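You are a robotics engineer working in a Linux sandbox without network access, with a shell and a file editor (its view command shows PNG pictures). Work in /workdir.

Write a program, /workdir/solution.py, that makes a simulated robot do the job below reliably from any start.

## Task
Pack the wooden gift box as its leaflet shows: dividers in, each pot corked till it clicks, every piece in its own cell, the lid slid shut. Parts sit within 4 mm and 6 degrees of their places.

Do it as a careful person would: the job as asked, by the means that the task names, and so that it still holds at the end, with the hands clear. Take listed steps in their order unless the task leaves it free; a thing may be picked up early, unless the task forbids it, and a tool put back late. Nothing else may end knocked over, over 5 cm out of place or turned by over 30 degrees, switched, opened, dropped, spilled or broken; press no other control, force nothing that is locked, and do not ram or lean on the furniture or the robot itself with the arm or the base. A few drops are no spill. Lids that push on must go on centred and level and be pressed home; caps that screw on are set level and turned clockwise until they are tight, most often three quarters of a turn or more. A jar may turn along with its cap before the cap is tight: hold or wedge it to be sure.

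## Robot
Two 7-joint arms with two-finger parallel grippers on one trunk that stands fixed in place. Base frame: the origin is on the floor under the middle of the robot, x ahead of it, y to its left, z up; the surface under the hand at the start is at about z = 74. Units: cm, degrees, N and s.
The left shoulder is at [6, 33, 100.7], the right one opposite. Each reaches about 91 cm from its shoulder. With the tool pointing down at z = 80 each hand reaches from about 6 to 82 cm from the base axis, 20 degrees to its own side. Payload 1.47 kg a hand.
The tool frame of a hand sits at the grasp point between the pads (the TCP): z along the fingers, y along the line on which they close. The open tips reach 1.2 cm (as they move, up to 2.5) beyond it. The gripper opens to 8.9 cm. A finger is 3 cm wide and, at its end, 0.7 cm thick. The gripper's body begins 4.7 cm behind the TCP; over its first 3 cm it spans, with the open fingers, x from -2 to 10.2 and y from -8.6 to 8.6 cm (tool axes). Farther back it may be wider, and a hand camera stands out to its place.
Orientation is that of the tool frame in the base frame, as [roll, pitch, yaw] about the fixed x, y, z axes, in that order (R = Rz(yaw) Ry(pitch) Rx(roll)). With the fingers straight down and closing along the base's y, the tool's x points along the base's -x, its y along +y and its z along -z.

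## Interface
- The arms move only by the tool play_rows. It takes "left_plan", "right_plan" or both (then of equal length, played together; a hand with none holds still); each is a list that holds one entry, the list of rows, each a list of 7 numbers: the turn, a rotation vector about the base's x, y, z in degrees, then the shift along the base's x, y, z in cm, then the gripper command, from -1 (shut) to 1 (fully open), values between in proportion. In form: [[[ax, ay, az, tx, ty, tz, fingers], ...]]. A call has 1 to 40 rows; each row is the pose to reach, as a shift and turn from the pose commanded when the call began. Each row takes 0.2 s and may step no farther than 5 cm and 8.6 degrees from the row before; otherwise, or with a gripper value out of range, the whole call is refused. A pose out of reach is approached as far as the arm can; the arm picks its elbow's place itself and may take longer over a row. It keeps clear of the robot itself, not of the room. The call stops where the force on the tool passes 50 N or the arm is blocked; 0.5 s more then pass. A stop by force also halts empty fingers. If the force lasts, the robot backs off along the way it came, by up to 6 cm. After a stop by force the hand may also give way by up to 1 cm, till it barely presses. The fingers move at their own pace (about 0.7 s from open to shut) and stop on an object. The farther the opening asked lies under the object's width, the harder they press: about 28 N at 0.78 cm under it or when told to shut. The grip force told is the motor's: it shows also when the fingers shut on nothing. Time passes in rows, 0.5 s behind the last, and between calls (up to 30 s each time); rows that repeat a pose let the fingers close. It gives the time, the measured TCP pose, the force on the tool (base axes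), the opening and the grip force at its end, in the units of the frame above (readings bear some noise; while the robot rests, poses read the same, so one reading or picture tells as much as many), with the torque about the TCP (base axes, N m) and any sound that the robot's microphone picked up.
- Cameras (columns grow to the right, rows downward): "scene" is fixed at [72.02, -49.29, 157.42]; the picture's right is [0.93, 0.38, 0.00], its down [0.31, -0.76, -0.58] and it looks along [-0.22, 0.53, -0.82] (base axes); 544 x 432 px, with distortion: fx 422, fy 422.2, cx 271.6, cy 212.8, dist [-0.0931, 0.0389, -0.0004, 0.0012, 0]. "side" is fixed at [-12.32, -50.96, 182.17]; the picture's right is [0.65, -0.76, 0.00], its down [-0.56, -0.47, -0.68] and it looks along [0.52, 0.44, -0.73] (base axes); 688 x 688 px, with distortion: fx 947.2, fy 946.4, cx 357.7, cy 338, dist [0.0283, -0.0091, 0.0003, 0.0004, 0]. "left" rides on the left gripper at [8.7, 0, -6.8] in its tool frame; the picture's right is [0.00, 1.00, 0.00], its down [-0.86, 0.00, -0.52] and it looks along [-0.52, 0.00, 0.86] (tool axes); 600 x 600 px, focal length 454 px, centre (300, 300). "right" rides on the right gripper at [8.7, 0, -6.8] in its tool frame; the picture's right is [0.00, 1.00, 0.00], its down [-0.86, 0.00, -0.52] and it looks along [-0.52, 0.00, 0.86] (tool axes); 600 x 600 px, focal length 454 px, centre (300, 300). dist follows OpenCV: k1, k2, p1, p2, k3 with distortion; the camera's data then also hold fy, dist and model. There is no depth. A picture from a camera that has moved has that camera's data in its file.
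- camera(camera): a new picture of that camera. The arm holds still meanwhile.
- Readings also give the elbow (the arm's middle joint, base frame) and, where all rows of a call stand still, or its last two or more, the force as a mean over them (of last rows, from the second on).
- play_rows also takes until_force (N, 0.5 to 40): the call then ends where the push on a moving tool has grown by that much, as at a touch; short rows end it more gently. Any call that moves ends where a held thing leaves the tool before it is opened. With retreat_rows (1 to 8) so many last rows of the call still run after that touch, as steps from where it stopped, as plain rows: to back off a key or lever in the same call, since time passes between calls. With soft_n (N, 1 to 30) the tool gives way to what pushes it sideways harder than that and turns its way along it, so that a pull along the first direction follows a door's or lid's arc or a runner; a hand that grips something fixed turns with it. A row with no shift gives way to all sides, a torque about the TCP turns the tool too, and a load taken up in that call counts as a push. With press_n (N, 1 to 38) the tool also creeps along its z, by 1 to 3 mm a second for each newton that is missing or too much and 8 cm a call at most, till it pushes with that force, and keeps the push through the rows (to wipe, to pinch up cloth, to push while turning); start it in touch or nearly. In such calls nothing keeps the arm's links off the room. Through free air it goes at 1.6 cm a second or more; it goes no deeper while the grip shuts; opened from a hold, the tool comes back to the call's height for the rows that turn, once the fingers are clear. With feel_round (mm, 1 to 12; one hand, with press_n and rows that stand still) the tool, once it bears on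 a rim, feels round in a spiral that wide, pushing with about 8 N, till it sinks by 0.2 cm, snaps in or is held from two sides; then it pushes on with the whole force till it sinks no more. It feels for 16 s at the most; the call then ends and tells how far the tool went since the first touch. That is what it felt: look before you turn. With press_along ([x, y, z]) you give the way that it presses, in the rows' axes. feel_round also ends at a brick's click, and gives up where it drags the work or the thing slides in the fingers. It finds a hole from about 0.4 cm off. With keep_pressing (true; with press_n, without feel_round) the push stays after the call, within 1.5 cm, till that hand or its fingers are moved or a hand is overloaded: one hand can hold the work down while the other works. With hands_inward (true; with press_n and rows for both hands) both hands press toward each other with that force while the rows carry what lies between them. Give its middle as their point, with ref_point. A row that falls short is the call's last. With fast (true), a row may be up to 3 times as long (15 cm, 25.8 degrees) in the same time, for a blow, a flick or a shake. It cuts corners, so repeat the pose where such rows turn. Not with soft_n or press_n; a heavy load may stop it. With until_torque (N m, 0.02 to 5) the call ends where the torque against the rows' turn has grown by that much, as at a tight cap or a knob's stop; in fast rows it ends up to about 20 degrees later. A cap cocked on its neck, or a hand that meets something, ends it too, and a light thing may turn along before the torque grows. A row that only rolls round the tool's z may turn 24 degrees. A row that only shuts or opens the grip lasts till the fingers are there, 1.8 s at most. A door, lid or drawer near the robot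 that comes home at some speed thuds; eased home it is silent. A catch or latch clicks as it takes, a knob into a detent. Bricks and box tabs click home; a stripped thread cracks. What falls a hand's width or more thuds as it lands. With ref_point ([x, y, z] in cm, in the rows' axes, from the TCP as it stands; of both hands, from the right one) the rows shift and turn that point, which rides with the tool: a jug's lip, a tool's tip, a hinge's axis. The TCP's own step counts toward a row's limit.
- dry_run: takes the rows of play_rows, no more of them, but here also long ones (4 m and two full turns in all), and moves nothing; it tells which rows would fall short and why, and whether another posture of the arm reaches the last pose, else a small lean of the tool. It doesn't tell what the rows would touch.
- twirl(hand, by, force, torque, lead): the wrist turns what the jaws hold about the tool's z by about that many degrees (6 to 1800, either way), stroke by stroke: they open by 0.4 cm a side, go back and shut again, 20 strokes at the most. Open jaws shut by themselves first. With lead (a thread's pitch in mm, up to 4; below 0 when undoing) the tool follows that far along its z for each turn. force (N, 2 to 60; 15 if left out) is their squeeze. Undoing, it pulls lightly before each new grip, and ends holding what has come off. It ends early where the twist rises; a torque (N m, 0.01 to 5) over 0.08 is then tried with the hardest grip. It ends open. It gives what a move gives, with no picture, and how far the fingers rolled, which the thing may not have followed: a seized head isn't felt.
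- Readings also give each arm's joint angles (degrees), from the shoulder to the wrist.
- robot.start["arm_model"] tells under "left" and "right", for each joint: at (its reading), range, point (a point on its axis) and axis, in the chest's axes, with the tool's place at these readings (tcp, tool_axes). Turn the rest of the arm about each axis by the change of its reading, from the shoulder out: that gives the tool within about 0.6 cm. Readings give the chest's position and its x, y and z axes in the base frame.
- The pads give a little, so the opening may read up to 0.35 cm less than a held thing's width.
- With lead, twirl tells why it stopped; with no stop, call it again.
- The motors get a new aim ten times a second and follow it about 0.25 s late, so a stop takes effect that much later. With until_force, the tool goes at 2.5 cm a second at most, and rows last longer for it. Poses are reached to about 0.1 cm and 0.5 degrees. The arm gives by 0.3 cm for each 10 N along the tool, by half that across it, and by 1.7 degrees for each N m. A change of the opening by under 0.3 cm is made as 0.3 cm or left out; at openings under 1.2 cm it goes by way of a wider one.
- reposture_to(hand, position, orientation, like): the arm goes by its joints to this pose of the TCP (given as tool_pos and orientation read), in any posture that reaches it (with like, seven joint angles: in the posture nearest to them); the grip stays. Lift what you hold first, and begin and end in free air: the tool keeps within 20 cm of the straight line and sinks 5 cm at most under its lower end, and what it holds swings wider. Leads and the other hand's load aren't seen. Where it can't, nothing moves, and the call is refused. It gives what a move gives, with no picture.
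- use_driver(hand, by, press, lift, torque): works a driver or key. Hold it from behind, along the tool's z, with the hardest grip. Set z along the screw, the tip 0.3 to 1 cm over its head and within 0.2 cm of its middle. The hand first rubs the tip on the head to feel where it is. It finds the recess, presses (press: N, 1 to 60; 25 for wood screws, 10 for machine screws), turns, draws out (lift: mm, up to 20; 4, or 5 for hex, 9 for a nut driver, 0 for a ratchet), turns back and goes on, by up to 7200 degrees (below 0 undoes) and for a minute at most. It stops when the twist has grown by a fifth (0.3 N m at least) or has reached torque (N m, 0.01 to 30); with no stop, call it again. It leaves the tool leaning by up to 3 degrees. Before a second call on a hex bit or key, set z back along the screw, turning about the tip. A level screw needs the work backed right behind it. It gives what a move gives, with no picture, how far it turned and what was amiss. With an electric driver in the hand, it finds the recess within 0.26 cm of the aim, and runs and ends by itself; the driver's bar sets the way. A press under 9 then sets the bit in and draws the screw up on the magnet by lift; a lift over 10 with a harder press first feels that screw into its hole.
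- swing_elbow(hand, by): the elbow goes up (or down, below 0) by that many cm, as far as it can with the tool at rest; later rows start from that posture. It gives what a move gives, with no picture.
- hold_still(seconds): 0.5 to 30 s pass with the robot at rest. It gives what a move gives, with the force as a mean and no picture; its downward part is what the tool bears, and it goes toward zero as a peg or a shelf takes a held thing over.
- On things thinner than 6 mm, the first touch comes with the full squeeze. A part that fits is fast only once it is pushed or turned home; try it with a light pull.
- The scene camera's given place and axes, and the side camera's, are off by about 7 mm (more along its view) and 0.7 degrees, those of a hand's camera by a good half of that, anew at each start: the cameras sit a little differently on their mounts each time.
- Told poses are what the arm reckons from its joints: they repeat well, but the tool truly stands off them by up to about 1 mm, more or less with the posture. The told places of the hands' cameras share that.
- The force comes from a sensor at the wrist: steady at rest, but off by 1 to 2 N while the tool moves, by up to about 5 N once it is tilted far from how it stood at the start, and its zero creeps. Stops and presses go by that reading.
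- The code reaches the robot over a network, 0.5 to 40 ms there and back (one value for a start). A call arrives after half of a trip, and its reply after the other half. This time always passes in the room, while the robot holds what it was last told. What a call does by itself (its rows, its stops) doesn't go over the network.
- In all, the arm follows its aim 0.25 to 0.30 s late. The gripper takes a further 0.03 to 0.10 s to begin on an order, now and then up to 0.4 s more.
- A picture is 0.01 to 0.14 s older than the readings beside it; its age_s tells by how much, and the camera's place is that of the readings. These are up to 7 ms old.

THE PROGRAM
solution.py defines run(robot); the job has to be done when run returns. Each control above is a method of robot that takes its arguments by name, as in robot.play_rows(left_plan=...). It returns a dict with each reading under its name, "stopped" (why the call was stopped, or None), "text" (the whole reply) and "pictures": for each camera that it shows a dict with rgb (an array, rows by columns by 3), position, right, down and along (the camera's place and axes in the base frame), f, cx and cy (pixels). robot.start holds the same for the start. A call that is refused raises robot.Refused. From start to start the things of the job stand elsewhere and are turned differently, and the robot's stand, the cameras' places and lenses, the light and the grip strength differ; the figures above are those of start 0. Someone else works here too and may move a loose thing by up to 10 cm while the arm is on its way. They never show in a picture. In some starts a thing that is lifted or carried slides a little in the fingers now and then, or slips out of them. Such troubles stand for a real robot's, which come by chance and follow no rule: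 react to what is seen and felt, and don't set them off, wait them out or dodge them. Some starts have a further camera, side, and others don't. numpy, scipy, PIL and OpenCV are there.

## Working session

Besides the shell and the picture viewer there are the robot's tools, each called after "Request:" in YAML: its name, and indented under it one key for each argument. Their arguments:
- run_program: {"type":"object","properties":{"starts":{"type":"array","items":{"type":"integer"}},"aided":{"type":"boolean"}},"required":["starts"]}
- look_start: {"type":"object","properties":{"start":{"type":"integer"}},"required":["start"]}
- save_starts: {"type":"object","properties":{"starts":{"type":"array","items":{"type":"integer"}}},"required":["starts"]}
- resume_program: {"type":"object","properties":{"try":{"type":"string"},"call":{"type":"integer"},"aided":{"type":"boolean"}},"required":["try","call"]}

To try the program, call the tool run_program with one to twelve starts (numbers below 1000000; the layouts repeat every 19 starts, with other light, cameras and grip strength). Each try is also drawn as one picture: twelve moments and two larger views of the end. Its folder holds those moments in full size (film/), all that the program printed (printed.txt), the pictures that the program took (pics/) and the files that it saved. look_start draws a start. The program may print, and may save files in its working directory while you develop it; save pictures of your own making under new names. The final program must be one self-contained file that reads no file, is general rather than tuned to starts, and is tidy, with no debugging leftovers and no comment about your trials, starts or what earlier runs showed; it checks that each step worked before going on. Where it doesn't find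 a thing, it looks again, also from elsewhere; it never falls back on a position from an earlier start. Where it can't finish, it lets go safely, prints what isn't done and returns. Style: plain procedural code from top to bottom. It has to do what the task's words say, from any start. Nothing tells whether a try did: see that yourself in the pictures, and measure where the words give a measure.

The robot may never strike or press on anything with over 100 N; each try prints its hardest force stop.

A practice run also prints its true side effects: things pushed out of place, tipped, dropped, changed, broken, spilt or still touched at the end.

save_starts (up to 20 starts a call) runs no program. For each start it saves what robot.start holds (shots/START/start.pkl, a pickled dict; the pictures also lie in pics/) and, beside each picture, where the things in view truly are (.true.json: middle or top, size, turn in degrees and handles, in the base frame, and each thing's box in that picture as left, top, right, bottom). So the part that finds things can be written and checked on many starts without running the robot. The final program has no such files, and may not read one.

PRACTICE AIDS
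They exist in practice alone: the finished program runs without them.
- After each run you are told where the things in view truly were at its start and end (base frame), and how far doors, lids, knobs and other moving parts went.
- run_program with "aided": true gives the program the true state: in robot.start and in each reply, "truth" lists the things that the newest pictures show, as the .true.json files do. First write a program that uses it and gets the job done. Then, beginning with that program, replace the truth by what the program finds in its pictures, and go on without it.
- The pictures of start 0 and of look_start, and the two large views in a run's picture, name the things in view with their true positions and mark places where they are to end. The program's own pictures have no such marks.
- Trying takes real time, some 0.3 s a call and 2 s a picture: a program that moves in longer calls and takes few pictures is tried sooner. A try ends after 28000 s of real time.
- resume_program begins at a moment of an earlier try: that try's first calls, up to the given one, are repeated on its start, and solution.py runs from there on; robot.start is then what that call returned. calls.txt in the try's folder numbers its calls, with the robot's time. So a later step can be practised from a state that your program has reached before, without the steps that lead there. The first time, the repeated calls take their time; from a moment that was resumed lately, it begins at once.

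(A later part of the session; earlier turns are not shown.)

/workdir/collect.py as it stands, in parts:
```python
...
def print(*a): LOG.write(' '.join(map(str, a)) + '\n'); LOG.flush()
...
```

Request:
run_program:
  starts: [1,2,3,4,5,6,7,8,9,10,11,12]
  aided: true

```text
start 1: the program ran to its end; ended at 580 s after 391 calls; force stops 0; side effects: none; picture: runs/010_start1/film.png
truly, at the start (base frame, cm): gift box middle [61.1, 7.9, 77.7], turned 29.0 degrees; long divider middle [56.5, 29.1, 76.1], turned 0.0 degrees; short divider middle [56.5, 25.5, 76.1], turned 0.0 degrees; short divider middle [56.5, 21.9, 76.1], turned 0.0 degrees; red pot middle [40.6, 5.8, 76.2], turned -132.0 degrees; green pot middle [42.5, 26.6, 76.2], turned 169.0 degrees; purple pot middle [43.5, 16.2, 76.2], turned -122.0 degrees; yellow pot middle [45.0, -2.9, 76.2], turned -174.0 degrees; brass burner middle [50.1, -29.3, 76.8], turned -87.0 degrees; match holder middle [41.5, -11.9, 76.8], turned -5.0 degrees; sliding lid middle [56.5, -15.3, 75.0], turned -90.0 degrees; cork middle [68.3, -5.6, 75.0], turned 169.0 degrees; cork middle [33.7, 2.3, 75.0], turned 146.0 degrees; cork middle [44.7, -20.5, 75.0], turned 86.0 degrees; cork middle [34.3, -19.3, 75.0], turned -36.0 degrees; sandal packet middle [43.5, 40.5, 75.1], turned -87.0 degrees
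truly, at the end (base frame, cm): gift box middle [56.4, -7.7, 77.7], turned 70.0 degrees; long divider middle [56.4, -7.8, 76.3], turned 70.0 degrees; short divider middle [55.5, -10.3, 76.3], turned -20.0 degrees; short divider middle [57.3, -5.3, 76.3], turned -20.0 degrees; red pot middle [52.1, -11.8, 76.8], turned -60.0 degrees; green pot middle [55.6, -2.0, 76.8], turned -131.0 degrees; purple pot middle [60.4, -3.8, 76.8], turned -50.0 degrees; yellow pot middle [57.1, -13.8, 76.8], turned -74.0 degrees; brass burner middle [58.9, -8.8, 77.4], turned 22.0 degrees; match holder middle [54.0, -6.9, 77.4], turned 105.0 degrees; sliding lid middle [61.0, 7.4, 81.3], turned 75.0 degrees; cork middle [60.4, -3.8, 79.4], turned -102.0 degrees; cork middle [52.1, -11.8, 79.4], turned 128.0 degrees; cork middle [57.1, -13.8, 79.4], turned -166.0 degrees; cork middle [55.6, -2.0, 79.4], turned -56.0 degrees; mould half middle [37.3, -40.0, 76.3], turned -90.0 degrees
truly, parts that move: mailer right front ear turns from 90 (shut) to 0 (open) degrees: -0 at the start, -0 to -0 on the way, -0 at the end
The box is packed and shut.
VERDICT BAD sliding lid [15.56  0.84 -0.35] tilt 3 (1) worst 15.59

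start 2: the program ran to its end; ended at 330 s after 244 calls; force stops 1, the hardest at 50 N; side effects: none; picture: runs/010_start2/film.png
truly, at the start (base frame, cm): gift box middle [62.4, 15.6, 77.7], turned 101.0 degrees; long divider middle [56.5, 34.1, 76.1], turned 0.0 degrees; short divider middle [56.5, 30.5, 76.1], turned 0.0 degrees; short divider middle [56.5, 26.9, 76.1], turned 0.0 degrees; red pot middle [37.6, -14.9, 76.2], turned -11.0 degrees; green pot middle [39.7, 2.6, 76.2], turned 88.0 degrees; purple pot middle [39.6, 32.9, 76.2], turned -41.0 degrees; yellow pot middle [39.3, 11.5, 76.2], turned 13.0 degrees; brass burner middle [45.0, -8.2, 76.8], turned -61.0 degrees; match holder middle [48.4, 7.9, 76.8], turned -59.0 degrees; sliding lid middle [59.5, -13.4, 75.0], turned -104.0 degrees; cork middle [45.9, -21.2, 75.0], turned -179.0 degrees; cork middle [45.2, 23.4, 75.0], turned 119.0 degrees; cork middle [51.5, 0.5, 75.0], turned -107.0 degrees; cork middle [37.4, -25.7, 75.0], turned 30.0 degrees; sandal packet middle [43.5, 45.5, 75.1], turned -87.0 degrees
truly, at the end (base frame, cm): gift box middle [65.8, 13.4, 77.7], turned 86.0 degrees; long divider middle [69.5, 27.9, 79.1], turned -78.0 degrees; short divider middle [56.5, 30.5, 76.1], turned 0.0 degrees; short divider middle [56.5, 26.9, 76.1], turned 0.0 degrees; red pot middle [37.6, -14.9, 76.2], turned -11.0 degrees; green pot middle [39.7, 2.6, 76.2], turned 88.0 degrees; purple pot middle [39.6, 32.9, 76.2], turned -41.0 degrees; yellow pot middle [39.3, 11.5, 76.2], turned 13.0 degrees; brass burner middle [45.0, -8.2, 76.8], turned -61.0 degrees; match holder middle [48.4, 7.9, 76.8], turned -59.0 degrees; sliding lid middle [59.5, -13.4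, 75.0], turned -104.0 degrees; cork middle [45.9, -21.2, 75.0], turned -179.0 degrees; cork middle [45.2, 23.4, 75.0], turned 119.0 degrees; cork middle [51.5, 0.5, 75.0], turned -107.0 degrees; cork middle [37.4, -25.7, 75.0], turned 30.0 degrees; filling plate middle [37.0, -57.0, 74.5], turned -90.0 degrees
Trying again: the long divider did not slide into its slots.
Trying again: the long divider is not in its stand.
Trying again: the long divider is not in its stand.
Trying again: the long divider is not in its stand.
Trying again: the long divider is not in its stand.
Not done: long divider, first short divider, second short divider, red pot, green pot, burner, match holder, yellow pot, purple pot, lid.
VERDICT BAD long divider [14.72 -2.68  2.8 ] tilt 29; short divider [10.17 10.22 -0.2 ] tilt 0; short divider [15.47 10.22 -0.2 ] tilt 0 (14) worst 34.25

start 3: the program ran to its end; ended at 530 s after 369 calls; force stops 0; side effects: none; picture: runs/010_start3/film.png
truly, at the start (base frame, cm): gift box middle [70.1, 2.8, 77.7], turned -90.0 degrees; long divider middle [66.5, 24.1, 76.1], turned 0.0 degrees; short divider middle [66.5, 20.5, 76.1], turned 0.0 degrees; short divider middle [66.5, 16.9, 76.1], turned 0.0 degrees; red pot middle [45.9, 7.3, 76.2], turned -47.0 degrees; green pot middle [48.1, 24.2, 76.2], turned -93.0 degrees; purple pot middle [53.6, 13.2, 76.2], turned 1.0 degrees; yellow pot middle [52.9, -22.7, 76.2], turned 176.0 degrees; brass burner middle [45.6, 15.8, 76.8], turned -33.0 degrees; match holder middle [45.2, -27.2, 76.8], turned -111.0 degrees; sliding lid middle [72.7, -25.0, 75.0], turned 82.0 degrees; cork middle [58.1, -5.6, 75.0], turned -116.0 degrees; cork middle [56.7, -28.6, 75.0], turned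 -167.0 degrees; cork middle [69.8, -10.9, 75.0], turned -4.0 degrees; cork middle [58.2, 7.5, 75.0], turned 145.0 degrees; sandal packet middle [53.5, 35.5, 75.1], turned -87.0 degrees
truly, at the end (base frame, cm): gift box middle [47.4, 8.0, 77.7], turned -84.0 degrees; long divider middle [47.4, 8.0, 76.3], turned -84.0 degrees; short divider middle [47.1, 10.7, 76.3], turned 6.0 degrees; short divider middle [47.7, 5.4, 76.3], turned 6.0 degrees; red pot middle [49.5, 13.7, 76.8], turned -129.0 degrees; green pot middle [50.7, 3.1, 76.8], turned -176.0 degrees; purple pot middle [45.4, 2.6, 76.8], turned 39.0 degrees; yellow pot middle [44.2, 13.1, 76.8], turned -119.0 degrees; brass burner middle [44.7, 7.7, 77.4], turned -117.0 degrees; match holder middle [50.1, 8.3, 77.4], turned -55.0 degrees; sliding lid middle [48.2, -6.2, 81.7], turned -90.0 degrees; cork middle [50.7, 3.1, 79.4], turned 69.0 degrees; cork middle [44.2, 13.1, 79.4], turned -92.0 degrees; cork middle [45.4, 2.6, 79.4], turned 64.0 degrees; cork middle [49.5, 13.7, 79.4], turned -116.0 degrees; mould half middle [47.3, -45.0, 76.3], turned -90.0 degrees
truly, parts that move: mailer right outer wall turns from 90 (shut) to 0 (open) degrees: -0 at the start, -0 to -0 on the way, -0 at the end
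The box is packed and shut.
VERDICT BAD sliding lid [14.01 -0.69  0.05] tilt 1 (1) worst 14.02

start 4: the program ran to its end; ended at 520 s after 359 calls; force stops 0; side effects: none; picture: runs/010_start4/film.png
truly, at the start (base frame, cm): gift box middle [63.5, -7.5, 77.7], turned 90.0 degrees; long divider middle [61.5, 14.1, 76.1], turned 0.0 degrees; short divider middle [61.5, 10.5, 76.1], turned 0.0 degrees; short divider middle [61.5, 6.9, 76.1], turned 0.0 degrees; red pot middle [44.4, -11.8, 76.2], turned -19.0 degrees; green pot middle [45.0, 15.8, 76.2], turned 137.0 degrees; purple pot middle [40.3, 5.8, 76.2], turned -17.0 degrees; yellow pot middle [41.0, -22.7, 76.2], turned 175.0 degrees; brass burner middle [51.0, -21.0, 76.8], turned 97.0 degrees; match holder middle [52.6, -30.2, 76.8], turned -51.0 degrees; sliding lid middle [69.3, -29.0, 75.0], turned -87.0 degrees; cork middle [56.1, -45.0, 75.0], turned -64.0 degrees; cork middle [39.9, -31.1, 75.0], turned 60.0 degrees; cork middle [51.5, -37.6, 75.0], turned -171.0 degrees; cork middle [54.0, -13.1, 75.0], turned -101.0 degrees; sandal packet middle [48.5, 25.5, 75.1], turned -87.0 degrees
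truly, at the end (base frame, cm): gift box middle [59.9, -5.0, 77.7], turned 166.0 degrees; short divider middle [62.5, -5.7, 76.3], turned -104.0 degrees; short divider middle [57.4, -4.4, 76.3], turned 76.0 degrees; purple pot middle [55.6, -1.1, 76.8], turned -90.0 degrees; yellow pot middle [65.6, -3.8, 76.8], turned 130.0 degrees; brass burner middle [60.6, -2.4, 77.4], turned 50.0 degrees; match holder middle [59.3, -7.7, 77.4], turned -84.0 degrees; sliding lid middle [59.6, -4.9, 81.6], turned 165.0 degrees; cork middle [55.6, -1.1, 79.4], turned -77.0 degrees; cork middle [64.3, -8.8, 79.4], turned 123.0 degrees; cork middle [65.6, -3.8, 79.4], turned 166.0 degrees; cork middle [54.2, -6.5, 79.4], turned 86.0 degrees; mould half middle [42.3, -55.0, 76.3], turned -90.0 degrees; mailer front wall middle [41.0, 51.0, 74.1], turned to 0.0 degrees (shut 90.0, open 0.0); mailer right front ear middle [41.2, 40.5, 74.1], turned to -0.0 degrees (shut 90.0, open 0.0); mailer left front ear middle [41.2, 61.5, 74.1], turned to -0.0 degrees (shut 90.0, open 0.0)
truly, parts that move: mailer front wall turns from 90 (shut) to 0 (open) degrees: 0 at the start, 0 to 0 on the way, 0 at the end; mailer right front ear turns from 90 (shut) to 0 (open) degrees: -0 at the start, -0 to -0 on the way, -0 at the end; mailer left front ear turns from 90 (shut) to 0 (open) degrees: -0 at the start, -0 to -0 on the way, -0 at the end
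The box is packed and shut.
VERDICT ok worst 0.23

start 5: the program ran to its end; ended at 260 s after 185 calls; force stops 0; side effects: none; picture: runs/010_start5/film.png
truly, at the start (base frame, cm): gift box middle [69.8, -9.9, 77.7], turned -61.0 degrees; long divider middle [66.5, 14.1, 76.1], turned 0.0 degrees; short divider middle [66.5, 10.5, 76.1], turned 0.0 degrees; short divider middle [66.5, 6.9, 76.1], turned 0.0 degrees; red pot middle [52.6, 11.4, 76.2], turned 140.0 degrees; green pot middle [44.3, 14.8, 76.2], turned 57.0 degrees; purple pot middle [49.7, 3.3, 76.2], turned 52.0 degrees; yellow pot middle [54.7, -6.5, 76.2], turned -60.0 degrees; brass burner middle [49.2, -23.4, 76.8], turned -117.0 degrees; match holder middle [52.3, -14.8, 76.8], turned -44.0 degrees; sliding lid middle [62.8, -30.7, 75.0], turned 92.0 degrees; cork middle [48.9, -44.9, 75.0], turned 18.0 degrees; cork middle [45.9, -11.0, 75.0], turned 111.0 degrees; cork middle [42.9, -1.3, 75.0], turned 147.0 degrees; cork middle [49.1, -31.7, 75.0], turned -166.0 degrees; sandal packet middle [53.5, 25.5, 75.1], turned -87.0 degrees
truly, at the end (base frame, cm): gift box middle [69.8, -9.9, 77.7], turned -61.0 degrees; long divider middle [66.5, 14.1, 76.1], turned 0.0 degrees; short divider middle [66.5, 10.5, 76.1], turned 0.0 degrees; short divider middle [66.5, 6.9, 76.1], turned 0.0 degrees; red pot middle [52.6, 11.4, 76.2], turned 140.0 degrees; green pot middle [44.3, 14.8, 76.2], turned 57.0 degrees; purple pot middle [49.7, 3.3, 76.2], turned 52.0 degrees; yellow pot middle [54.7, -6.5, 76.2], turned -60.0 degrees; brass burner middle [49.2, -23.4, 76.8], turned -117.0 degrees; match holder middle [52.3, -14.8, 76.8], turned -44.0 degrees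; sliding lid middle [62.8, -30.7, 75.0], turned 92.0 degrees; cork middle [48.9, -44.9, 75.0], turned 18.0 degrees; cork middle [45.9, -11.0, 75.0], turned 111.0 degrees; cork middle [42.9, -1.3, 75.0], turned 147.0 degrees; cork middle [49.1, -31.7, 75.0], turned -166.0 degrees; mould half middle [47.3, -55.0, 76.3], turned -90.0 degrees
truly, parts that move: mailer front wall turns from 90 (shut) to 0 (open) degrees: 0 at the start, 0 to 0 on the way, 0 at the end
Trying again: there is no way to move the box to a better place.
Trying again: there is no way to move the box to a better place.
Trying again: there is no way to move the box to a better place.
Trying again: there is no way to move the box to a better place.
Trying again: there is no way to move the box to a better place.
Not done: long divider, first short divider, second short divider, red pot, green pot, burner, match holder, yellow pot, purple pot, lid.
VERDICT BAD long divider [-22.59   8.75  -0.2 ] tilt 0; short divider [-18.94   5.26  -0.2 ] tilt 0; short divider [-13.64   5.26  -0.2 ] tilt 0 (14) worst 41.36

start 6: the program ran to its end; ended at 566 s after 393 calls; force stops 1, the hardest at 50 N; side effects: none; picture: runs/010_start6/film.png
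truly, at the start (base frame, cm): gift box middle [54.2, 0.3, 77.7], turned -104.0 degrees; long divider middle [51.5, 19.1, 76.1], turned 0.0 degrees; short divider middle [51.5, 15.5, 76.1], turned 0.0 degrees; short divider middle [51.5, 11.9, 76.1], turned 0.0 degrees; red pot middle [41.9, 8.1, 76.2], turned -92.0 degrees; green pot middle [30.4, 33.5, 76.2], turned -177.0 degrees; purple pot middle [40.5, -6.4, 76.2], turned 170.0 degrees; yellow pot middle [33.4, -4.2, 76.2], turned -65.0 degrees; brass burner middle [41.0, -19.3, 76.8], turned 30.0 degrees; match holder middle [31.1, 8.5, 76.8], turned 27.0 degrees; sliding lid middle [53.1, -29.3, 75.0], turned 180.0 degrees; cork middle [38.9, -28.1, 75.0], turned 88.0 degrees; cork middle [32.5, -28.4, 75.0], turned -61.0 degrees; cork middle [33.8, -22.4, 75.0], turned -129.0 degrees; cork middle [56.3, -19.1, 75.0], turned -39.0 degrees; sandal packet middle [38.5, 30.5, 75.1], turned -87.0 degrees
truly, at the end (base frame, cm): gift box middle [54.5, 1.6, 77.7], turned -88.0 degrees; long divider middle [54.5, 1.6, 76.3], turned 92.0 degrees; short divider middle [54.3, 4.2, 76.3], turned 2.0 degrees; short divider middle [54.6, -1.0, 76.3], turned 2.0 degrees; red pot middle [56.9, 7.0, 76.8], turned -62.0 degrees; green pot middle [57.3, -3.5, 76.8], turned -84.0 degrees; purple pot middle [52.2, -3.7, 76.8], turned -157.0 degrees; yellow pot middle [51.6, 6.7, 76.8], turned -11.0 degrees; brass burner middle [51.8, 1.4, 77.4], turned -19.0 degrees; match holder middle [57.2, 1.8, 77.4], turned 79.0 degrees; sliding lid middle [54.2, -12.6, 81.7], turned -94.0 degrees; cork middle [52.2, -3.7, 79.4], turned 119.0 degrees; cork middle [51.6, 6.7, 79.4], turned -26.0 degrees; cork middle [57.3, -3.5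, 79.4], turned 4.0 degrees; cork middle [56.9, 7.0, 79.4], turned 31.0 degrees; mould half middle [32.3, -50.0, 76.3], turned -90.0 degrees
truly, parts that move: mailer right front ear turns from 90 (shut) to 0 (open) degrees: -0 at the start, -0 to -0 on the way, -0 at the end
Trying again: the right hand was stopped on its way.
The box is packed and shut.
VERDICT BAD sliding lid [13.98 -0.8   0.05] tilt 0 (1) worst 14.00

start 7: the program ran to its end; ended at 521 s after 365 calls; force stops 0; side effects: none; picture: runs/010_start7/film.png
truly, at the start (base frame, cm): gift box middle [63.1, -9.3, 77.7], turned -53.0 degrees; long divider middle [61.5, 19.1, 76.1], turned 0.0 degrees; short divider middle [61.5, 15.5, 76.1], turned 0.0 degrees; short divider middle [61.5, 11.9, 76.1], turned 0.0 degrees; red pot middle [47.7, -0.9, 76.2], turned -59.0 degrees; green pot middle [41.9, 11.1, 76.2], turned -77.0 degrees; purple pot middle [36.9, -11.9, 76.2], turned 1.0 degrees; yellow pot middle [46.4, -10.6, 76.2], turned 37.0 degrees; brass burner middle [41.0, -35.8, 76.8], turned 82.0 degrees; match holder middle [49.4, -34.3, 76.8], turned -7.0 degrees; sliding lid middle [65.0, -32.3, 75.0], turned 52.0 degrees; cork middle [49.0, 14.9, 75.0], turned -175.0 degrees; cork middle [56.8, 6.2, 75.0], turned 47.0 degrees; cork middle [44.7, -18.6, 75.0], turned -113.0 degrees; cork middle [39.0, -24.2, 75.0], turned 6.0 degrees; sandal packet middle [48.5, 30.5, 75.1], turned -87.0 degrees
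truly, at the end (base frame, cm): gift box middle [59.3, -5.9, 77.7], turned -89.0 degrees; long divider middle [59.3, -5.9, 76.3], turned -89.0 degrees; short divider middle [59.2, -3.3, 76.3], turned 1.0 degrees; red pot middle [61.7, -0.7, 76.8], turned -50.0 degrees; green pot middle [61.9, -11.1, 76.8], turned -67.0 degrees; yellow pot middle [56.4, -0.7, 76.8], turned -23.0 degrees; brass burner middle [56.7, -5.9, 77.4], turned 162.0 degrees; match holder middle [62.1, -5.8, 77.4], turned 74.0 degrees; sliding lid middle [59.3, -6.1, 81.6], turned -89.0 degrees; cork middle [61.9, -11.1, 79.4], turned -168.0 degrees; cork middle [61.7, -0.7, 79.4], turned -43.0 degrees; cork middle [56.4, -0.7, 79.4], turned -163.0 degrees; cork middle [56.5, -11.2, 79.4], turned 15.0 degrees; mould half middle [42.3, -50.0, 76.3], turned -90.0 degrees; mailer right front ear middle [41.2, 45.5, 74.1], turned to -0.0 degrees (shut 90.0, open 0.0); mailer front wall middle [41.0, 56.0, 74.1], turned to 0.0 degrees (shut 90.0, open 0.0)
truly, parts that move: mailer right front ear turns from 90 (shut) to 0 (open) degrees: -0 at the start, -0 to -0 on the way, -0 at the end; mailer front wall turns from 90 (shut) to 0 (open) degrees: 0 at the start, 0 to 0 on the way, 0 at the end
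The box is packed and shut.
VERDICT ok worst 0.25

start 8: the program ran to its end; ended at 382 s after 285 calls; force stops 0; side effects: none; picture: runs/010_start8/film.png
truly, at the start (base frame, cm): gift box middle [64.2, 11.8, 77.7], turned -92.0 degrees; long divider middle [61.5, 34.1, 76.1], turned 0.0 degrees; short divider middle [61.5, 30.5, 76.1], turned 0.0 degrees; short divider middle [61.5, 26.9, 76.1], turned 0.0 degrees; red pot middle [40.0, 14.3, 76.2], turned -64.0 degrees; green pot middle [49.1, 33.4, 76.2], turned 17.0 degrees; purple pot middle [44.8, 24.7, 76.2], turned 127.0 degrees; yellow pot middle [53.2, 5.9, 76.2], turned 115.0 degrees; brass burner middle [45.2, -0.3, 76.8], turned 148.0 degrees; match holder middle [52.2, 26.4, 76.8], turned -20.0 degrees; sliding lid middle [62.3, -7.8, 75.0], turned 22.0 degrees; cork middle [39.0, -0.5, 75.0], turned 100.0 degrees; cork middle [41.6, -15.5, 75.0], turned -2.0 degrees; cork middle [47.0, -11.4, 75.0], turned 88.0 degrees; cork middle [39.7, -10.0, 75.0], turned -43.0 degrees; sandal packet middle [48.5, 45.5, 75.1], turned -87.0 degrees
truly, at the end (base frame, cm): gift box middle [65.4, 13.1, 77.7], turned -126.0 degrees; long divider middle [65.4, 13.1, 76.3], turned 54.0 degrees; short divider middle [52.8, 17.6, 75.7], turned -30.0 degrees; short divider middle [61.5, 26.9, 76.1], turned 0.0 degrees; red pot middle [40.0, 14.3, 76.2], turned -64.0 degrees; green pot middle [49.1, 33.4, 76.2], turned 17.0 degrees; purple pot middle [44.8, 24.7, 76.2], turned 127.0 degrees; yellow pot middle [53.2, 5.9, 76.2], turned 115.0 degrees; brass burner middle [45.2, -0.3, 76.8], turned 148.0 degrees; match holder middle [52.2, 26.4, 76.8], turned -20.0 degrees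; sliding lid middle [62.3, -7.8, 75.0], turned 22.0 degrees; cork middle [39.0, -0.5, 75.0], turned 100.0 degrees; cork middle [41.6, -15.5, 75.0], turned -2.0 degrees; cork middle [47.0, -11.4, 75.0], turned 88.0 degrees; cork middle [39.7, -10.0, 75.0], turned -43.0 degrees; filling plate middle [42.0, -57.0, 74.5], turned -90.0 degrees
truly, parts that move: mailer right front ear turns from 90 (shut) to 0 (open) degrees: -0 at the start, -0 to -0 on the way, -0 at the end
Trying again: the first short divider did not slide into its slots.
Trying again: the first short divider is not in its stand.
Trying again: the first short divider is not in its stand.
Trying again: the first short divider is not in its stand.
Trying again: the first short divider is not in its stand.
Not done: first short divider, second short divider, red pot, green pot, burner, match holder, yellow pot, purple pot, lid.
VERDICT BAD short divider [  1.12 -12.84  -0.6 ] tilt 0; short divider [ -6.22 -11.27  -0.2 ] tilt 0; sliding lid [18.53  9.78 -6.65] tilt 0 (13) worst 35.89

start 9: the program ran to its end; ended at 569 s after 392 calls; force stops 0; side effects: none; picture: runs/010_start9/film.png
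truly, at the start (base frame, cm): gift box middle [53.6, -7.5, 77.7], turned 86.0 degrees; long divider middle [56.5, 14.1, 76.1], turned 0.0 degrees; short divider middle [56.5, 10.5, 76.1], turned 0.0 degrees; short divider middle [56.5, 6.9, 76.1], turned 0.0 degrees; red pot middle [47.2, 18.8, 76.2], turned -34.0 degrees; green pot middle [44.9, 6.9, 76.2], turned -136.0 degrees; purple pot middle [35.7, 20.8, 76.2], turned 91.0 degrees; yellow pot middle [35.4, -16.3, 76.2], turned -122.0 degrees; brass burner middle [37.0, 1.6, 76.8], turned -42.0 degrees; match holder middle [67.5, -18.1, 76.8], turned -146.0 degrees; sliding lid middle [62.4, -35.4, 75.0], turned -102.0 degrees; cork middle [38.4, -6.0, 75.0], turned -79.0 degrees; cork middle [48.0, -33.8, 75.0], turned -83.0 degrees; cork middle [48.8, -22.5, 75.0], turned -119.0 degrees; cork middle [36.0, -43.5, 75.0], turned 121.0 degrees; sandal packet middle [43.5, 25.5, 75.1], turned -87.0 degrees
truly, at the end (base frame, cm): gift box middle [52.2, -23.7, 77.7], turned 82.0 degrees; long divider middle [52.3, -23.8, 76.3], turned 82.0 degrees; short divider middle [51.9, -26.4, 76.3], turned -8.0 degrees; short divider middle [52.6, -21.1, 76.3], turned -8.0 degrees; red pot middle [48.8, -28.9, 76.8], turned 50.0 degrees; green pot middle [50.3, -18.2, 76.8], turned -112.0 degrees; purple pot middle [55.7, -18.9, 76.8], turned 82.0 degrees; yellow pot middle [54.2, -29.5, 76.8], turned -81.0 degrees; brass burner middle [55.0, -24.1, 77.4], turned -20.0 degrees; match holder middle [49.8, -23.4, 77.4], turned -93.0 degrees; sliding lid middle [53.8, -6.9, 78.3], turned 85.0 degrees; cork middle [48.8, -28.9, 79.4], turned 35.0 degrees; cork middle [54.2, -29.5, 79.4], turned -16.0 degrees; cork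 middle [50.3, -18.2, 79.4], turned -55.0 degrees; cork middle [55.7, -18.9, 79.4], turned 146.0 degrees; mould half middle [37.3, -55.0, 76.3], turned -90.0 degrees
truly, parts that move: mailer front wall turns from 90 (shut) to 0 (open) degrees: 0 at the start, 0 to 0 on the way, 0 at the end
Trying again: the long divider slipped out of the fingers.
The box is packed and shut.
VERDICT BAD sliding lid [16.66  0.75 -3.35] tilt 24 (1) worst 17.01

start 10: the program ran to its end; ended at 426 s after 297 calls; force stops 0; side effects: none; picture: runs/010_start10/film.png
truly, at the start (base frame, cm): gift box middle [65.3, -9.5, 77.7], turned 8.0 degrees; long divider middle [61.5, 14.1, 76.1], turned 0.0 degrees; short divider middle [61.5, 10.5, 76.1], turned 0.0 degrees; short divider middle [61.5, 6.9, 76.1], turned 0.0 degrees; red pot middle [42.9, -10.7, 76.2], turned 178.0 degrees; green pot middle [42.7, 1.6, 76.2], turned -157.0 degrees; purple pot middle [50.8, 0.9, 76.2], turned 49.0 degrees; yellow pot middle [45.5, 11.2, 76.2], turned 12.0 degrees; brass burner middle [72.5, -29.5, 76.8], turned -3.0 degrees; match holder middle [47.0, -30.5, 76.8], turned -67.0 degrees; sliding lid middle [60.4, -33.1, 75.0], turned -85.0 degrees; cork middle [49.8, -22.2, 75.0], turned 175.0 degrees; cork middle [50.2, -16.3, 75.0], turned 84.0 degrees; cork middle [47.9, -37.5, 75.0], turned -152.0 degrees; cork middle [49.0, -9.4, 75.0], turned 155.0 degrees; sandal packet middle [48.5, 25.5, 75.1], turned -87.0 degrees
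truly, at the end (base frame, cm): gift box middle [59.3, -6.5, 77.7], turned 74.0 degrees; long divider middle [59.3, -6.5, 76.3], turned 74.0 degrees; short divider middle [61.5, 10.5, 76.1], turned 0.0 degrees; short divider middle [61.5, 6.9, 76.1], turned 0.0 degrees; red pot middle [42.9, -10.7, 76.2], turned 178.0 degrees; green pot middle [42.7, 1.6, 76.2], turned -157.0 degrees; purple pot middle [50.8, 0.9, 76.2], turned 49.0 degrees; yellow pot middle [45.5, 11.2, 76.2], turned 12.0 degrees; brass burner middle [72.5, -29.5, 76.8], turned -3.0 degrees; match holder middle [47.0, -30.5, 76.8], turned -67.0 degrees; sliding lid middle [60.4, -33.1, 75.0], turned -85.0 degrees; cork middle [49.8, -22.2, 75.0], turned 175.0 degrees; cork middle [50.2, -16.3, 75.0], turned 84.0 degrees; cork middle [47.9, -37.5, 75.0], turned -152.0 degrees; cork middle [49.0, -9.4, 75.0], turned 155.0 degrees; mould half middle [42.3, -55.0, 76.3], turned -90.0 degrees
truly, parts that move: mailer front wall turns from 90 (shut) to 0 (open) degrees: 0 at the start, 0 to 0 on the way, 0 at the end
Trying again: there is no free way for the right hand.
Trying again: there is no free way for the right hand.
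Trying again: there is no free way for the right hand.
Trying again: there is no free way for the right hand.
Trying again: there is no free way for the right hand.
Not done: first short divider, second short divider, red pot, green pot, burner, match holder, yellow pot, purple pot, lid.
VERDICT BAD short divider [10.84  1.58 -0.2 ] tilt 0; short divider [16.14  1.58 -0.2 ] tilt 0; sliding lid [-25.47  -8.39  -6.65] tilt 0 (13) worst 27.85

start 11: the program ran to its end; ended at 1012 s after 749 calls; force stops 1, the hardest at 72 N; side effects: none; picture: runs/010_start11/film.png
truly, at the start (base frame, cm): gift box middle [60.1, 15.0, 77.7], turned -91.0 degrees; long divider middle [66.5, 34.1, 76.1], turned 0.0 degrees; short divider middle [66.5, 30.5, 76.1], turned 0.0 degrees; short divider middle [66.5, 26.9, 76.1], turned 0.0 degrees; red pot middle [44.7, 20.7, 76.2], turned 61.0 degrees; green pot middle [53.0, 28.4, 76.2], turned -81.0 degrees; purple pot middle [50.9, 38.3, 76.2], turned -80.0 degrees; yellow pot middle [74.3, 15.0, 76.2], turned -24.0 degrees; brass burner middle [78.0, 5.8, 76.8], turned 53.0 degrees; match holder middle [60.3, -6.4, 76.8], turned 162.0 degrees; sliding lid middle [76.7, -14.6, 75.0], turned -128.0 degrees; cork middle [63.2, 0.3, 75.0], turned -20.0 degrees; cork middle [48.0, 2.6, 75.0], turned 26.0 degrees; cork middle [67.9, 2.3, 75.0], turned 1.0 degrees; cork middle [54.3, 1.6, 75.0], turned -93.0 degrees; filling plate middle [47.0, -57.0, 74.5], turned -90.0 degrees
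truly, at the end (base frame, cm): gift box middle [54.6, 14.1, 77.7], turned -88.0 degrees; long divider middle [54.7, 14.1, 76.3], turned 92.0 degrees; short divider middle [54.5, 16.8, 76.3], turned 2.0 degrees; short divider middle [54.7, 11.5, 76.3], turned 2.0 degrees; red pot middle [56.8, 19.6, 76.8], turned 75.0 degrees; green pot middle [57.3, 9.2, 76.8], turned -3.0 degrees; purple pot middle [50.9, 38.3, 76.2], turned -80.0 degrees; yellow pot middle [74.3, 15.0, 76.2], turned -24.0 degrees; brass burner middle [52.2, 13.9, 79.8], turned 134.0 degrees; match holder middle [60.3, -6.4, 76.8], turned 162.0 degrees; sliding lid middle [76.7, -14.6, 75.0], turned -128.0 degrees; cork middle [63.2, 0.3, 75.0], turned -20.0 degrees; cork middle [56.8, 19.6, 79.4], turned 170.0 degrees; cork middle [67.9, 2.3, 75.0], turned 1.0 degrees; cork middle [57.3, 9.2, 79.4], turned -8.0 degrees; filling plate middle [47.0, -57.0, 74.5], turned -90.0 degrees
truly, parts that move: mailer right front ear turns from 90 (shut) to 0 (open) degrees: -0 at the start, -0 to -0 on the way, -0 at the end
Trying again: the lid was not found.
Trying again: the burner did not go down into its cell.
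Trying again: the lid was not found.
Trying again: the lid was not found.
Trying again: the lid was not found.
Not done: burner, match holder, yellow pot, purple pot, lid.
VERDICT BAD sliding lid [29.25 21.08 -6.65] tilt 0; brass burner [0.12 0.24 2.4 ] tilt 34; match holder [20.69  2.33 -0.6 ] tilt 0 (7) worst 36.67

start 12: the program ran to its end; ended at 571 s after 394 calls; force stops 0; side effects: none; picture: runs/010_start12/film.png
truly, at the start (base frame, cm): gift box middle [66.9, 2.9, 77.7], turned -177.0 degrees; long divider middle [61.5, 29.1, 76.1], turned 0.0 degrees; short divider middle [61.5, 25.5, 76.1], turned 0.0 degrees; short divider middle [61.5, 21.9, 76.1], turned 0.0 degrees; red pot middle [44.8, 4.8, 76.2], turned -176.0 degrees; green pot middle [48.6, 27.7, 76.2], turned 46.0 degrees; purple pot middle [51.6, 17.4, 76.2], turned -55.0 degrees; yellow pot middle [40.1, 32.5, 76.2], turned 163.0 degrees; brass burner middle [47.3, -11.2, 76.8], turned 116.0 degrees; match holder middle [42.0, -25.7, 76.8], turned 110.0 degrees; sliding lid middle [61.0, -19.7, 75.0], turned -101.0 degrees; cork middle [36.8, 4.7, 75.0], turned -100.0 degrees; cork middle [49.5, -2.8, 75.0], turned -40.0 degrees; cork middle [53.2, 8.4, 75.0], turned -145.0 degrees; cork middle [40.9, -10.5, 75.0], turned -100.0 degrees; sandal packet middle [48.5, 40.5, 75.1], turned -87.0 degrees
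truly, at the end (base frame, cm): gift box middle [70.3, 17.2, 77.7], turned -116.0 degrees; long divider middle [70.3, 17.2, 76.3], turned 64.0 degrees; short divider middle [71.5, 19.6, 76.3], turned -26.0 degrees; short divider middle [69.1, 14.8, 76.3], turned -26.0 degrees; red pot middle [75.2, 20.8, 76.8], turned -114.0 degrees; green pot middle [70.3, 11.3, 76.8], turned 97.0 degrees; purple pot middle [65.5, 13.7, 76.8], turned 9.0 degrees; yellow pot middle [70.2, 23.3, 76.8], turned 168.0 degrees; brass burner middle [67.9, 18.3, 77.4], turned -150.0 degrees; match holder middle [72.7, 16.0, 77.4], turned 144.0 degrees; sliding lid middle [60.7, 2.4, 75.0], turned -116.0 degrees; cork middle [70.2, 23.3, 79.4], turned -125.0 degrees; cork middle [75.2, 20.8, 79.4], turned 73.0 degrees; cork middle [70.3, 11.3, 79.4], turned 56.0 degrees; cork middle [65.5, 13.7, 79.4], turned 9.0 degrees; mould half middle [42.3, -40.0, 76.3], turned -90.0 degrees
truly, parts that move: mailer right inner wall turns from 90 (shut) to 0 (open) degrees: 0 at the start, 0 to 0 on the way, 0 at the end
Trying again: the cork 2 is not where it was.
The box is packed and shut.
VERDICT BAD sliding lid [17.31 -2.14 -6.65] tilt 0 (1) worst 18.67
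```

```bash
cd /workdir && cat > lg.sh <<'EOF'
#!/bin/bash
# lg.sh RUN FROMREGEX NLINES [all]
f=/workdir/runs/$1/log.txt
if [ "$4" = all ]; then sed -n "/$2/,\$p" $f | head -$3 | sed -e 's/  */ /g' -e 's/ j \[[^]]*\]//' -e "s/{'until_force': \([0-9]*\)}/uf\1/" -e 's/, / /g' | cut -c1-200
else sed -n "/$2/,\$p" $f | grep -v -e ' \. [0-9]' -e travel -e hover_over -e check_place -e let_go | head -$3 | sed -e 's/  */ /g' | cut -c1-180; fi
EOF
chmod +x lg.sh; for s in 1 3 9 12 7; do echo == $s; sed -n '/fit_lid/,$p' runs/010_start$s/log.txt | tac | sed '/hover_over/q' | tac | grep -v -e ' end ' | sed -e 's/  */ /g' -e 's/ j \[[^]]*\]//' -e "s/{'until_force': \([0-9]*\)}/uf\1/" -e 's/, / /g' | cut -c1-170 | grep -e fit -e HELD -e pic -e uf -e 'play . 1 ' ; done
```

```text
== 1
 556.2 pic 67 left
 556.2 HELD sliding lid [-0.02 -0.05 0.37] tilt 1 yaw 0.0
 556.2 fit ['box'] ([60.80 7.45 74.00 y75.3 t0.0] 0.78) moved [ 0.1 -0.02 0. 0. ] err [ 0. -0.05 0.04] 0.3
 556.2 pic 68 left
 556.2 HELD sliding lid [-0.02 -0.05 0.37] tilt 1 yaw 0.0
 563.9 . 381 play l 15 uf8 [66.24 28.02 84.04 y-194.5 t2.4] w 1.6 F [1.4 2.7 -0.4] M [0.05 -0.01 0.03] 
 569.8 . 382 play l 23 uf8 [63.30 16.99 84.07 y-194.9 t2.4] w 1.6 F [0.4 0.0 -2.3] M [0.23 -0.06 -0.01] 
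 572.8 . 383 play l 12 uf8 [62.77 14.85 84.01 y-194.7 t2.5] w 1.6 F [0.5 1.3 -2.4] M [0.19 -0.16 0.01] 
 573.7 . 384 play l 1 [62.77 14.84 84.03 y-194.7 t2.5] w 3.23 F [0.2 -0.1 0.0] M [0.02 0.03 -0.02] 
 576.7 . 386 play l 1 [62.59 15.04 90.02 y-194.7 t2.5] w 3.23 F [0.2 0.2 -0.2] M [-0.04 0.03 -0.02] 
== 3
 506.1 . 353 play r 1 [48.07 -15.92 86.39 y-180.5 t0.1] w 1.6 F [0.1 -0.4 -0.7] M [0.02 0.01 0.02] 
 507.1 pic 65 right
 507.1 HELD sliding lid [-0.01 -0. 0.12] tilt 0 yaw 0.4
 507.1 fit ['box'] ([48.10 -6.31 74.00 y-90.4 t0.0] 0.78) moved [ 0.03 -0.02 -0.04 0. ] err [-0.1 -0.01 0.04] 0.6
 507.1 pic 66 right
 507.1 HELD sliding lid [-0.01 -0. 0.12] tilt 0 yaw 0.4
 514.9 . 359 play r 16 uf8 [48.14 -27.52 83.72 y-180.2 t1.4] w 1.6 F [0.3 -1.9 -0.6] M [0.04 0.28 -0.07] 
 520.1 . 360 play r 23 uf8 [48.18 -16.20 83.78 y-179.8 t1.6] w 1.6 F [-0.1 -1.4 -2.5] M [-0.24 0.22 0.06] 
 523.1 . 361 play r 12 uf8 [48.20 -13.78 83.71 y-180.0 t2.2] w 1.6 F [-0.4 -1.9 -2.4] M [-0.23 0.22 0.07] 
 524.0 . 362 play r 1 [48.21 -13.80 83.76 y-180.3 t2.9] w 3.2 F [-0.1 -0.6 0.3] M [0.09 -0.02 0.0] 
 526.1 . 364 play r 1 [47.96 -13.80 89.95 y-179.8 t2.1] w 3.2 F [-0.3 -0.7 0.1] M [0.1 -0.05 0.0] 
== 9
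 545.8 pic 73 left
 545.8 HELD sliding lid [-0.07 0.02 0.18] tilt 0 yaw -0.4
 545.8 fit ['box'] ([53.85 -7.87 74.00 y85.4 t0.0] 0.79) moved [0.12 0.02 0.06 0. ] err [0.05 0.03 0.04] 0.4
 545.8 pic 74 left
 545.8 HELD sliding lid [-0.07 0.02 0.18] tilt 0 yaw -0.4
 553.6 . 382 play l 15 uf8 [55.62 13.42 83.86 y-185.2 t2.0] w 1.58 F [0.8 2.1 -0.6] M [0.05 0.0 0.06] 
 558.8 . 383 play l 23 uf8 [54.77 1.94 83.70 y-185.0 t1.9] w 1.58 F [0.1 1.9 -1.1] M [0.16 -0.02 0.05] 
 561.8 . 384 play l 12 uf8 [54.64 -0.24 83.84 y-185.2 t2.2] w 1.58 F [0.3 2.7 -1.1] M [0.11 -0.08 -0.03] 
 562.8 . 385 play l 1 [54.56 -0.36 83.85 y-185.2 t2.2] w 3.2 F [-0.1 -0.2 0.2] M [0.04 -0.02 -0.02] 
 565.0 . 387 play l 1 [54.46 -0.15 90.08 y-185.2 t2.4] w 3.2 F [-0.1 0.5 -0.3] M [-0.06 -0.01 -0.03] 
== 12
 548.1 pic 73 right
 548.1 HELD sliding lid [ 0.04 -0.03 1.17] tilt 1 yaw 0.3
 548.1 fit ['box'] ([62.53 3.14 74.00 y-119.9 t0.0] 0.77) moved [ 0.5 -0.01 -0.01 0. ] err [0.03 0.04 0.04] 0.1
 548.1 pic 74 right
 548.1 HELD sliding lid [ 0.04 -0.03 1.17] tilt 1 yaw 0.3
 555.7 . 385 play r 15 uf8 [51.79 -15.20 84.78 y-210.2 t3.4] w 1.61 F [-1.7 -2.9 0.4] M [0.04 0.04 -0.04] 
 560.8 . 386 play r 23 uf8 [57.52 -5.38 84.61 y-210.2 t3.4] w 1.61 F [-1.3 -2.3 -0.2] M [-0.12 -0.09 -0.03] 
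 563.8 . 387 play r 12 uf8 [58.58 -3.35 84.70 y-210.3 t3.4] w 1.61 F [-1.2 -2.1 -0.9] M [-0.27 -0.06 -0.09] 
 564.7 . 388 play r 1 [58.65 -3.29 84.73 y-210.3 t3.5] w 3.25 F [-0.2 0.1 0.3] M [-0.02 -0.02 0.01] 
== 7
 498.1 pic 66 right
 498.1 HELD sliding lid [-0.05 -0.11 0.16] tilt 0 yaw -0.3
 498.1 fit ['box'] ([59.39 -6.24 74.00 y-89.8 t0.0] 0.79) moved [-0.14 0.11 0.02 0. ] err [0.09 0.06 0.04] 0.2
 498.1 pic 67 right
 498.1 HELD sliding lid [-0.05 -0.01 0.16] tilt 0 yaw -0.3
 505.8 . 355 play r 15 uf8 [59.51 -27.39 83.76 y-179.2 t1.0] w 1.61 F [0.5 0.7 0.3] M [0.09 -0.04 -0.14] 
 511.0 . 356 play r 23 uf8 [59.38 -16.11 83.66 y-179.1 t1.0] w 1.61 F [1.5 -0.4 -2.7] M [-0.15 0.1 -0.13] 
 513.9 . 357 play r 12 uf8 [59.44 -13.78 83.66 y-179.0 t0.7] w 1.61 F [-0.5 -2.0 -2.6] M [-0.01 -0.25 -0.06] 
 514.9 . 358 play r 1 [59.44 -13.74 83.76 y-179.0 t0.3] w 3.18 F [-0.2 0.2 0.1] M [-0.02 -0.04 0.01] 
 517.0 . 360 play r 1 [59.38 -13.75 89.96 y-179.1 t0.7] w 3.18 F [0.1 0.3 -0.3] M [-0.04 -0.01 0.0] 
```

```bash
cd /workdir && ls runs/010_start1/film; grep -h -e HELD runs/010_*/log.txt | awk '{print}' | sed 's/  */ /g' | python3 -c "
import sys,re
for l in sys.stdin:
    m=re.match(r' ?([\d.]+) HELD (.*?) \[(.*)\] tilt (\d+) yaw (.*)',l); v=[float(x) for x in m[3].split()]
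    if 'pot' in m[2]: v[2]-=.7
    if max(map(abs,v))>.25 or int(m[4])>1: print(l.strip())
"
```

```text
00_0s.png
01_27s.png
02_58s.png
03_85s.png
04_113s.png
05_145s.png
06_199s.png
07_251s.png
08_313s.png
09_391s.png
10_511s.png
11_580s.png
556.2 HELD sliding lid [-0.02 -0.05 0.37] tilt 1 yaw 0.0
556.2 HELD sliding lid [-0.02 -0.05 0.37] tilt 1 yaw 0.0
375.4 HELD cork [-0.07 0.04 0.35] tilt 0 yaw -96.8
456.9 HELD brass burner [0.1 0.03 1.71] tilt 1 yaw 51.8
548.1 HELD sliding lid [ 0.04 -0.03 1.17] tilt 1 yaw 0.3
548.1 HELD sliding lid [ 0.04 -0.03 1.17] tilt 1 yaw 0.3
91.6 HELD long divider [0.06 0.11 1.44] tilt 1 yaw -0.2
283.6 HELD cork [-0.12 -0.01 0.39] tilt 0 yaw -101.4
340.0 HELD brass burner [ 0.03 -0.01 -0.26] tilt 0 yaw 94.7
146.5 HELD short divider [-0.06 -0.08 0.29] tilt 3 yaw -0.2
404.9 HELD cork [-0.2 -0.05 0.44] tilt 0 yaw -86.9
```

```bash
cd /workdir && for s in 1 2 3 4 6 7 8 9 10 11 12; do echo "== $s: $(grep -c ' take ' runs/010_start$s/log.txt) takes"; grep -e HELD runs/010_start$s/log.txt | sed 's/  */ /g' | python3 -c "
import sys,re
for l in sys.stdin:
    m=re.match(r' ?([\d.]+) HELD (.*?) \[(.*)\] tilt (\d+) yaw (.*)',l); v=[float(x) for x in m[3].split()]
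    if 'pot' in m[2]: v[2]-=.7
    if 'lid' in m[2]: v[2]-=.17
    if max(map(abs,v))>.19 or int(m[4])>1: print(l.strip())
"; grep -h -e HEARD runs/010_start$s/log.txt | grep -v snap | sed 's/  */ /g'| cut -c1-200; done; ./lg.sh 010_start6 'take right box' 14 all | cut -c1-150;  grep -B8 -A3 'TROUBLE the right hand' runs/010_start6/log.txt | sed 's/  */ /g'| cut -c1-220
```

```text
== 1: 17 takes
556.2 HELD sliding lid [-0.02 -0.05 0.37] tilt 1 yaw 0.0
556.2 HELD sliding lid [-0.02 -0.05 0.37] tilt 1 yaw 0.0
== 2: 5 takes
91.6 HELD long divider [0.06 0.11 1.44] tilt 1 yaw -0.2
== 3: 16 takes
== 4: 15 takes
228.4 HELD cork [-0.25 0.09 -0.06] tilt 0 yaw 59.9
283.6 HELD cork [-0.12 -0.01 0.39] tilt 0 yaw -101.4
340.0 HELD brass burner [ 0.03 -0.01 -0.26] tilt 0 yaw 94.7
386.1 HELD cork [-0.24 0.03 -0. ] tilt 0 yaw -170.3
== 6: 16 takes
249.1 HELD cork [-0.21 0.05 -0. ] tilt 1 yaw -38.9
== 7: 15 takes
277.7 HELD cork [-0.23 0.01 -0.01] tilt 0 yaw -175.5
== 8: 7 takes
146.5 HELD short divider [-0.06 -0.08 0.29] tilt 3 yaw -0.2
== 9: 16 takes
298.4 HELD cork [-0.21 -0.03 -0.04] tilt 1 yaw -118.5
404.9 HELD cork [-0.2 -0.05 0.44] tilt 0 yaw -86.9
460.0 HELD cork [-0.2 -0. 0.22] tilt 0 yaw 116.8
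== 10: 7 takes
== 11: 9 takes
375.4 HELD cork [-0.07 0.04 0.35] tilt 0 yaw -96.8
456.9 HELD brass burner [0.1 0.03 1.71] tilt 1 yaw 51.8
== 12: 16 takes
548.1 HELD sliding lid [ 0.04 -0.03 1.17] tilt 1 yaw 0.3
548.1 HELD sliding lid [ 0.04 -0.03 1.17] tilt 1 yaw 0.3
 145.8 pic 23 right
 145.8 travel right [49.06 6.86 90.00 y-0.2 t0.0]
 147.2 . 99 play r 4 [48.95 6.98 90.00 y0.0 t0.1] w 2.26 F [-0.1, 0.5, -0.1] M [-0.05, -0.02, 0.0] j [2, -1, -136] 
 148.2 . 100 play r 2 [49.13 6.79 90.04 y-0.4 t0.2] w 2.26 F [-0.1, 0.3, 0.3] M [-0.04, -0.02, 0.01] j [2, -1, -136] 
 148.2 pic 24 right
 148.2 fit ['short'] ([51.65 11.85 74.40 y-0.1 t0.0] 0.62) moved [0.13 0.17 0. 0. ] err [ 0.15 -0.05 0. ] -0.1
 149.7 . 102 play r 4 [49.75 12.14 84.03 y-0.2 t1.0] w 2.38 F [-0.9, -3.0, 21.9] M [-0.53, -0.19, -0.04] j [1, -2, -133] 
 150.8 . 103 play r 2 [48.88 12.10 81.78 y0.1 t0.5] w 2.26 F [-0.1, 0.0, -1.1] M [0.0, -0.02, 0.01] j [2, -1, -133] stopped in row 2 (right hand): the force on the tool passed 
 150.8 TROUBLE the right hand was stopped on its way
 150.8 give_up_load
 152.2 . 104 play l 1 [29.99 49.97 103.99 y75.1 t0.4] w 8.89 F [0.0, 0.1, 0.1] M [-0.02, 0.01, 0.01] j [-2, -2, -139] 
 153.2 . 105 play r 1 [48.94 12.11 81.92 y0.1 t0.3] w 2.81 F [0.0, 0.1, 0.0] M [-0.02, -0.02, 0.01] j [2, -1, -133] 
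```

```bash
cd /workdir && ./lg.sh 010_start9 'take left long' 22 all | cut -c1-150 | tail -12; echo; ./lg.sh 010_start2 'HELD long' 26 all | cut -c1-170; echo;  ./lg.sh 010_start11 'HELD brass burner .0.1 0.03' 22 all | cut -c1-170
```

```text
 76.4 fit ['long'] ([56.51 14.12 74.40 y-0.0 t0.0] 0.78) moved [ 0.06 -0. 0.03 0. ] err [0.01 0.02 0. ] -0.0
 77.9 . 59 play l 4 [56.49 14.18 82.39 y-180.1 t0.1] w 2.27 F [-0.1 -0.3 -0.1] M [0.04 -0.03 -0.01] 
 80.3 . 60 play l 9 {'until_force': 6.0} [56.54 14.12 78.07 y-180.1 t0.1] w 2.27 F [-0.2 0.0 0.2] M [0.0 -0.04 -0.01] 
 80.3 feel left [56.51 14.12 78.09 y-180.0 t0.0] -> -0.02
 81.5 . 61 play l 1 [56.54 14.12 78.08 y-180.1 t0.1] w 0.29 F [-0.2 0.1 0.4] M [-0.01 -0.04 -0.01] 
 83.1 . 62 play l 4 [56.58 14.13 80.62 y-180.1 t0.1] w 0.0 F [-0.5 0.1 -0.1] M [-0.03 -0.08 -0.01] stopped in row 4 (left hand): the held thing left t
 83.1 TROUBLE the long divider slipped out of the fingers
 83.1 give_up_load
 84.1 . 63 play l 1 [56.58 14.13 80.61 y-180.1 t0.1] w 0.4 F [-0.5 0.1 0.0] M [-0.02 -0.08 -0.01] 
 85.3 . 64 play l 3 [56.51 14.15 89.94 y-180.1 t0.1] w 0.4 F [0.0 0.0 0.1] M [0.0 0.0 -0.01] 
 86.7 . 65 play l 1 [56.55 14.14 90.02 y-180.1 t0.2] w 8.89 F [0.2 0.1 -0.1] M [-0.01 0.03 -0.01] 
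 88.7 . 66 repo l [41.99 31.98 107.02 y-180.1 t15.2] w 8.89 F [-0.1 -0.1 0.0] M [0.01 -0.03 -0.01] 

 91.6 HELD long divider [0.06 0.11 1.44] tilt 1 yaw -0.2
 91.6 fit ['box'] ([62.46 15.68 74.00 y-258.8 t0.0] 0.92) moved [ 0.03 -0.04 0.03 0. ] err [0.06 0.08 0.04] 0.2
 91.6 check_place left box -> 0.05
 92.7 . 67 play l 2 [62.52 15.70 86.61 y-236.8 t0.3] w 0.27 F [0.0 -0.1 -0.1] M [0.02 0.01 0.0] 
 96.0 . 68 play l 14 uf4 [62.47 15.63 81.83 y-236.8 t0.2] w 0.27 F [-0.2 -0.1 -0.2] M [0.01 -0.03 0.0] 
 96.0 feel left [62.48 15.64 81.79 y-236.8 t0.0] 4 -> 0.04
 98.4 . 69 play l 9 [62.47 15.61 81.79 y-259.0 t0.2] w 0.27 F [-0.2 -0.1 0.0] M [0.0 0.04 0.04] 
 101.5 . 70 play l 16 uf10 [62.50 15.63 79.74 y-259.0 t0.1] w 0.27 F [-0.2 0.3 0.6] M [0.02 0.01 0.0] stopped in row 13 (left hand): the force on the tool changed 
 101.5 feel left [62.47 15.63 77.94 y-258.8 t0.0] 10 0.25 -> 1.80
 101.5 TROUBLE the long divider did not slide into its slots
 101.5 give_up_load
 102.3 . 71 play l 1 [62.43 15.70 81.74 y-259.0 t0.1] w 0.27 F [-0.3 0.3 0.2] M [-0.03 -0.05 -0.02] 
 102.3 set_down left [68.80 28.80 74.00 y-79.0 t0.0]
 102.3 travel left [68.81 28.75 78.99 y-259.0 t0.0]
 105.1 . 72 play l 11 [68.80 28.66 85.99 y-258.9 t0.3] w 0.32 F [-0.8 -0.6 -0.2] M [0.02 0.04 -0.07] 
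 106.7 . 73 play l 5 [69.47 28.65 80.68 y-258.6 t1.6] w 0.27 F [-0.3 -0.6 19.0] M [-0.04 0.03 0.07] 
 107.8 . 74 play l 2 [69.24 28.72 79.68 y-259.1 t0.2] w 0.27 F [-0.4 -0.7 -0.3] M [0.08 -0.06 0.0] stopped in row 2 (left hand): the force on the tool passed i 
 107.8 TROUBLE the left hand was stopped on its way
 109.1 . 75 play l 1 [69.24 28.68 79.70 y-259.1 t0.4] w 0.81 F [-0.3 -0.1 -0.3] M [0.02 -0.05 0.0] 
 110.3 . 76 play l 3 [69.16 28.71 90.03 y-259.1 t0.3] w 0.81 F [-0.1 -0.1 -0.1] M [0.03 0.0 0.0] 
 111.7 . 77 play l 1 [69.19 28.70 90.00 y-259.1 t0.4] w 8.88 F [-0.1 -0.1 0.1] M [0.02 -0.02 -0.01] 
 114.1 . 78 repo l [41.95 32.04 106.96 y-180.2 t15.0] w 8.88 F [0.1 -0.3 0.1] M [0.06 0.01 0.0] 
 114.9 . 79 play l 1 [42.00 32.03 106.98 y-180.1 t14.9] w 8.88 F [0.0 -0.4 0.1] M [0.06 -0.01 0.0] 
 114.9 pic 20 left
 116.6 . 81 repo l [60.02 29.95 107.05 y-180.0 t14.9] w 8.88 F [-0.1 -0.3 0.3] M [0.04 -0.02 0.0] 
 117.4 . 82 play l 1 [60.03 29.95 106.96 y-180.0 t14.9] w 8.88 F [-0.1 -0.4 0.3] M [0.06 0.0 0.01] 
```

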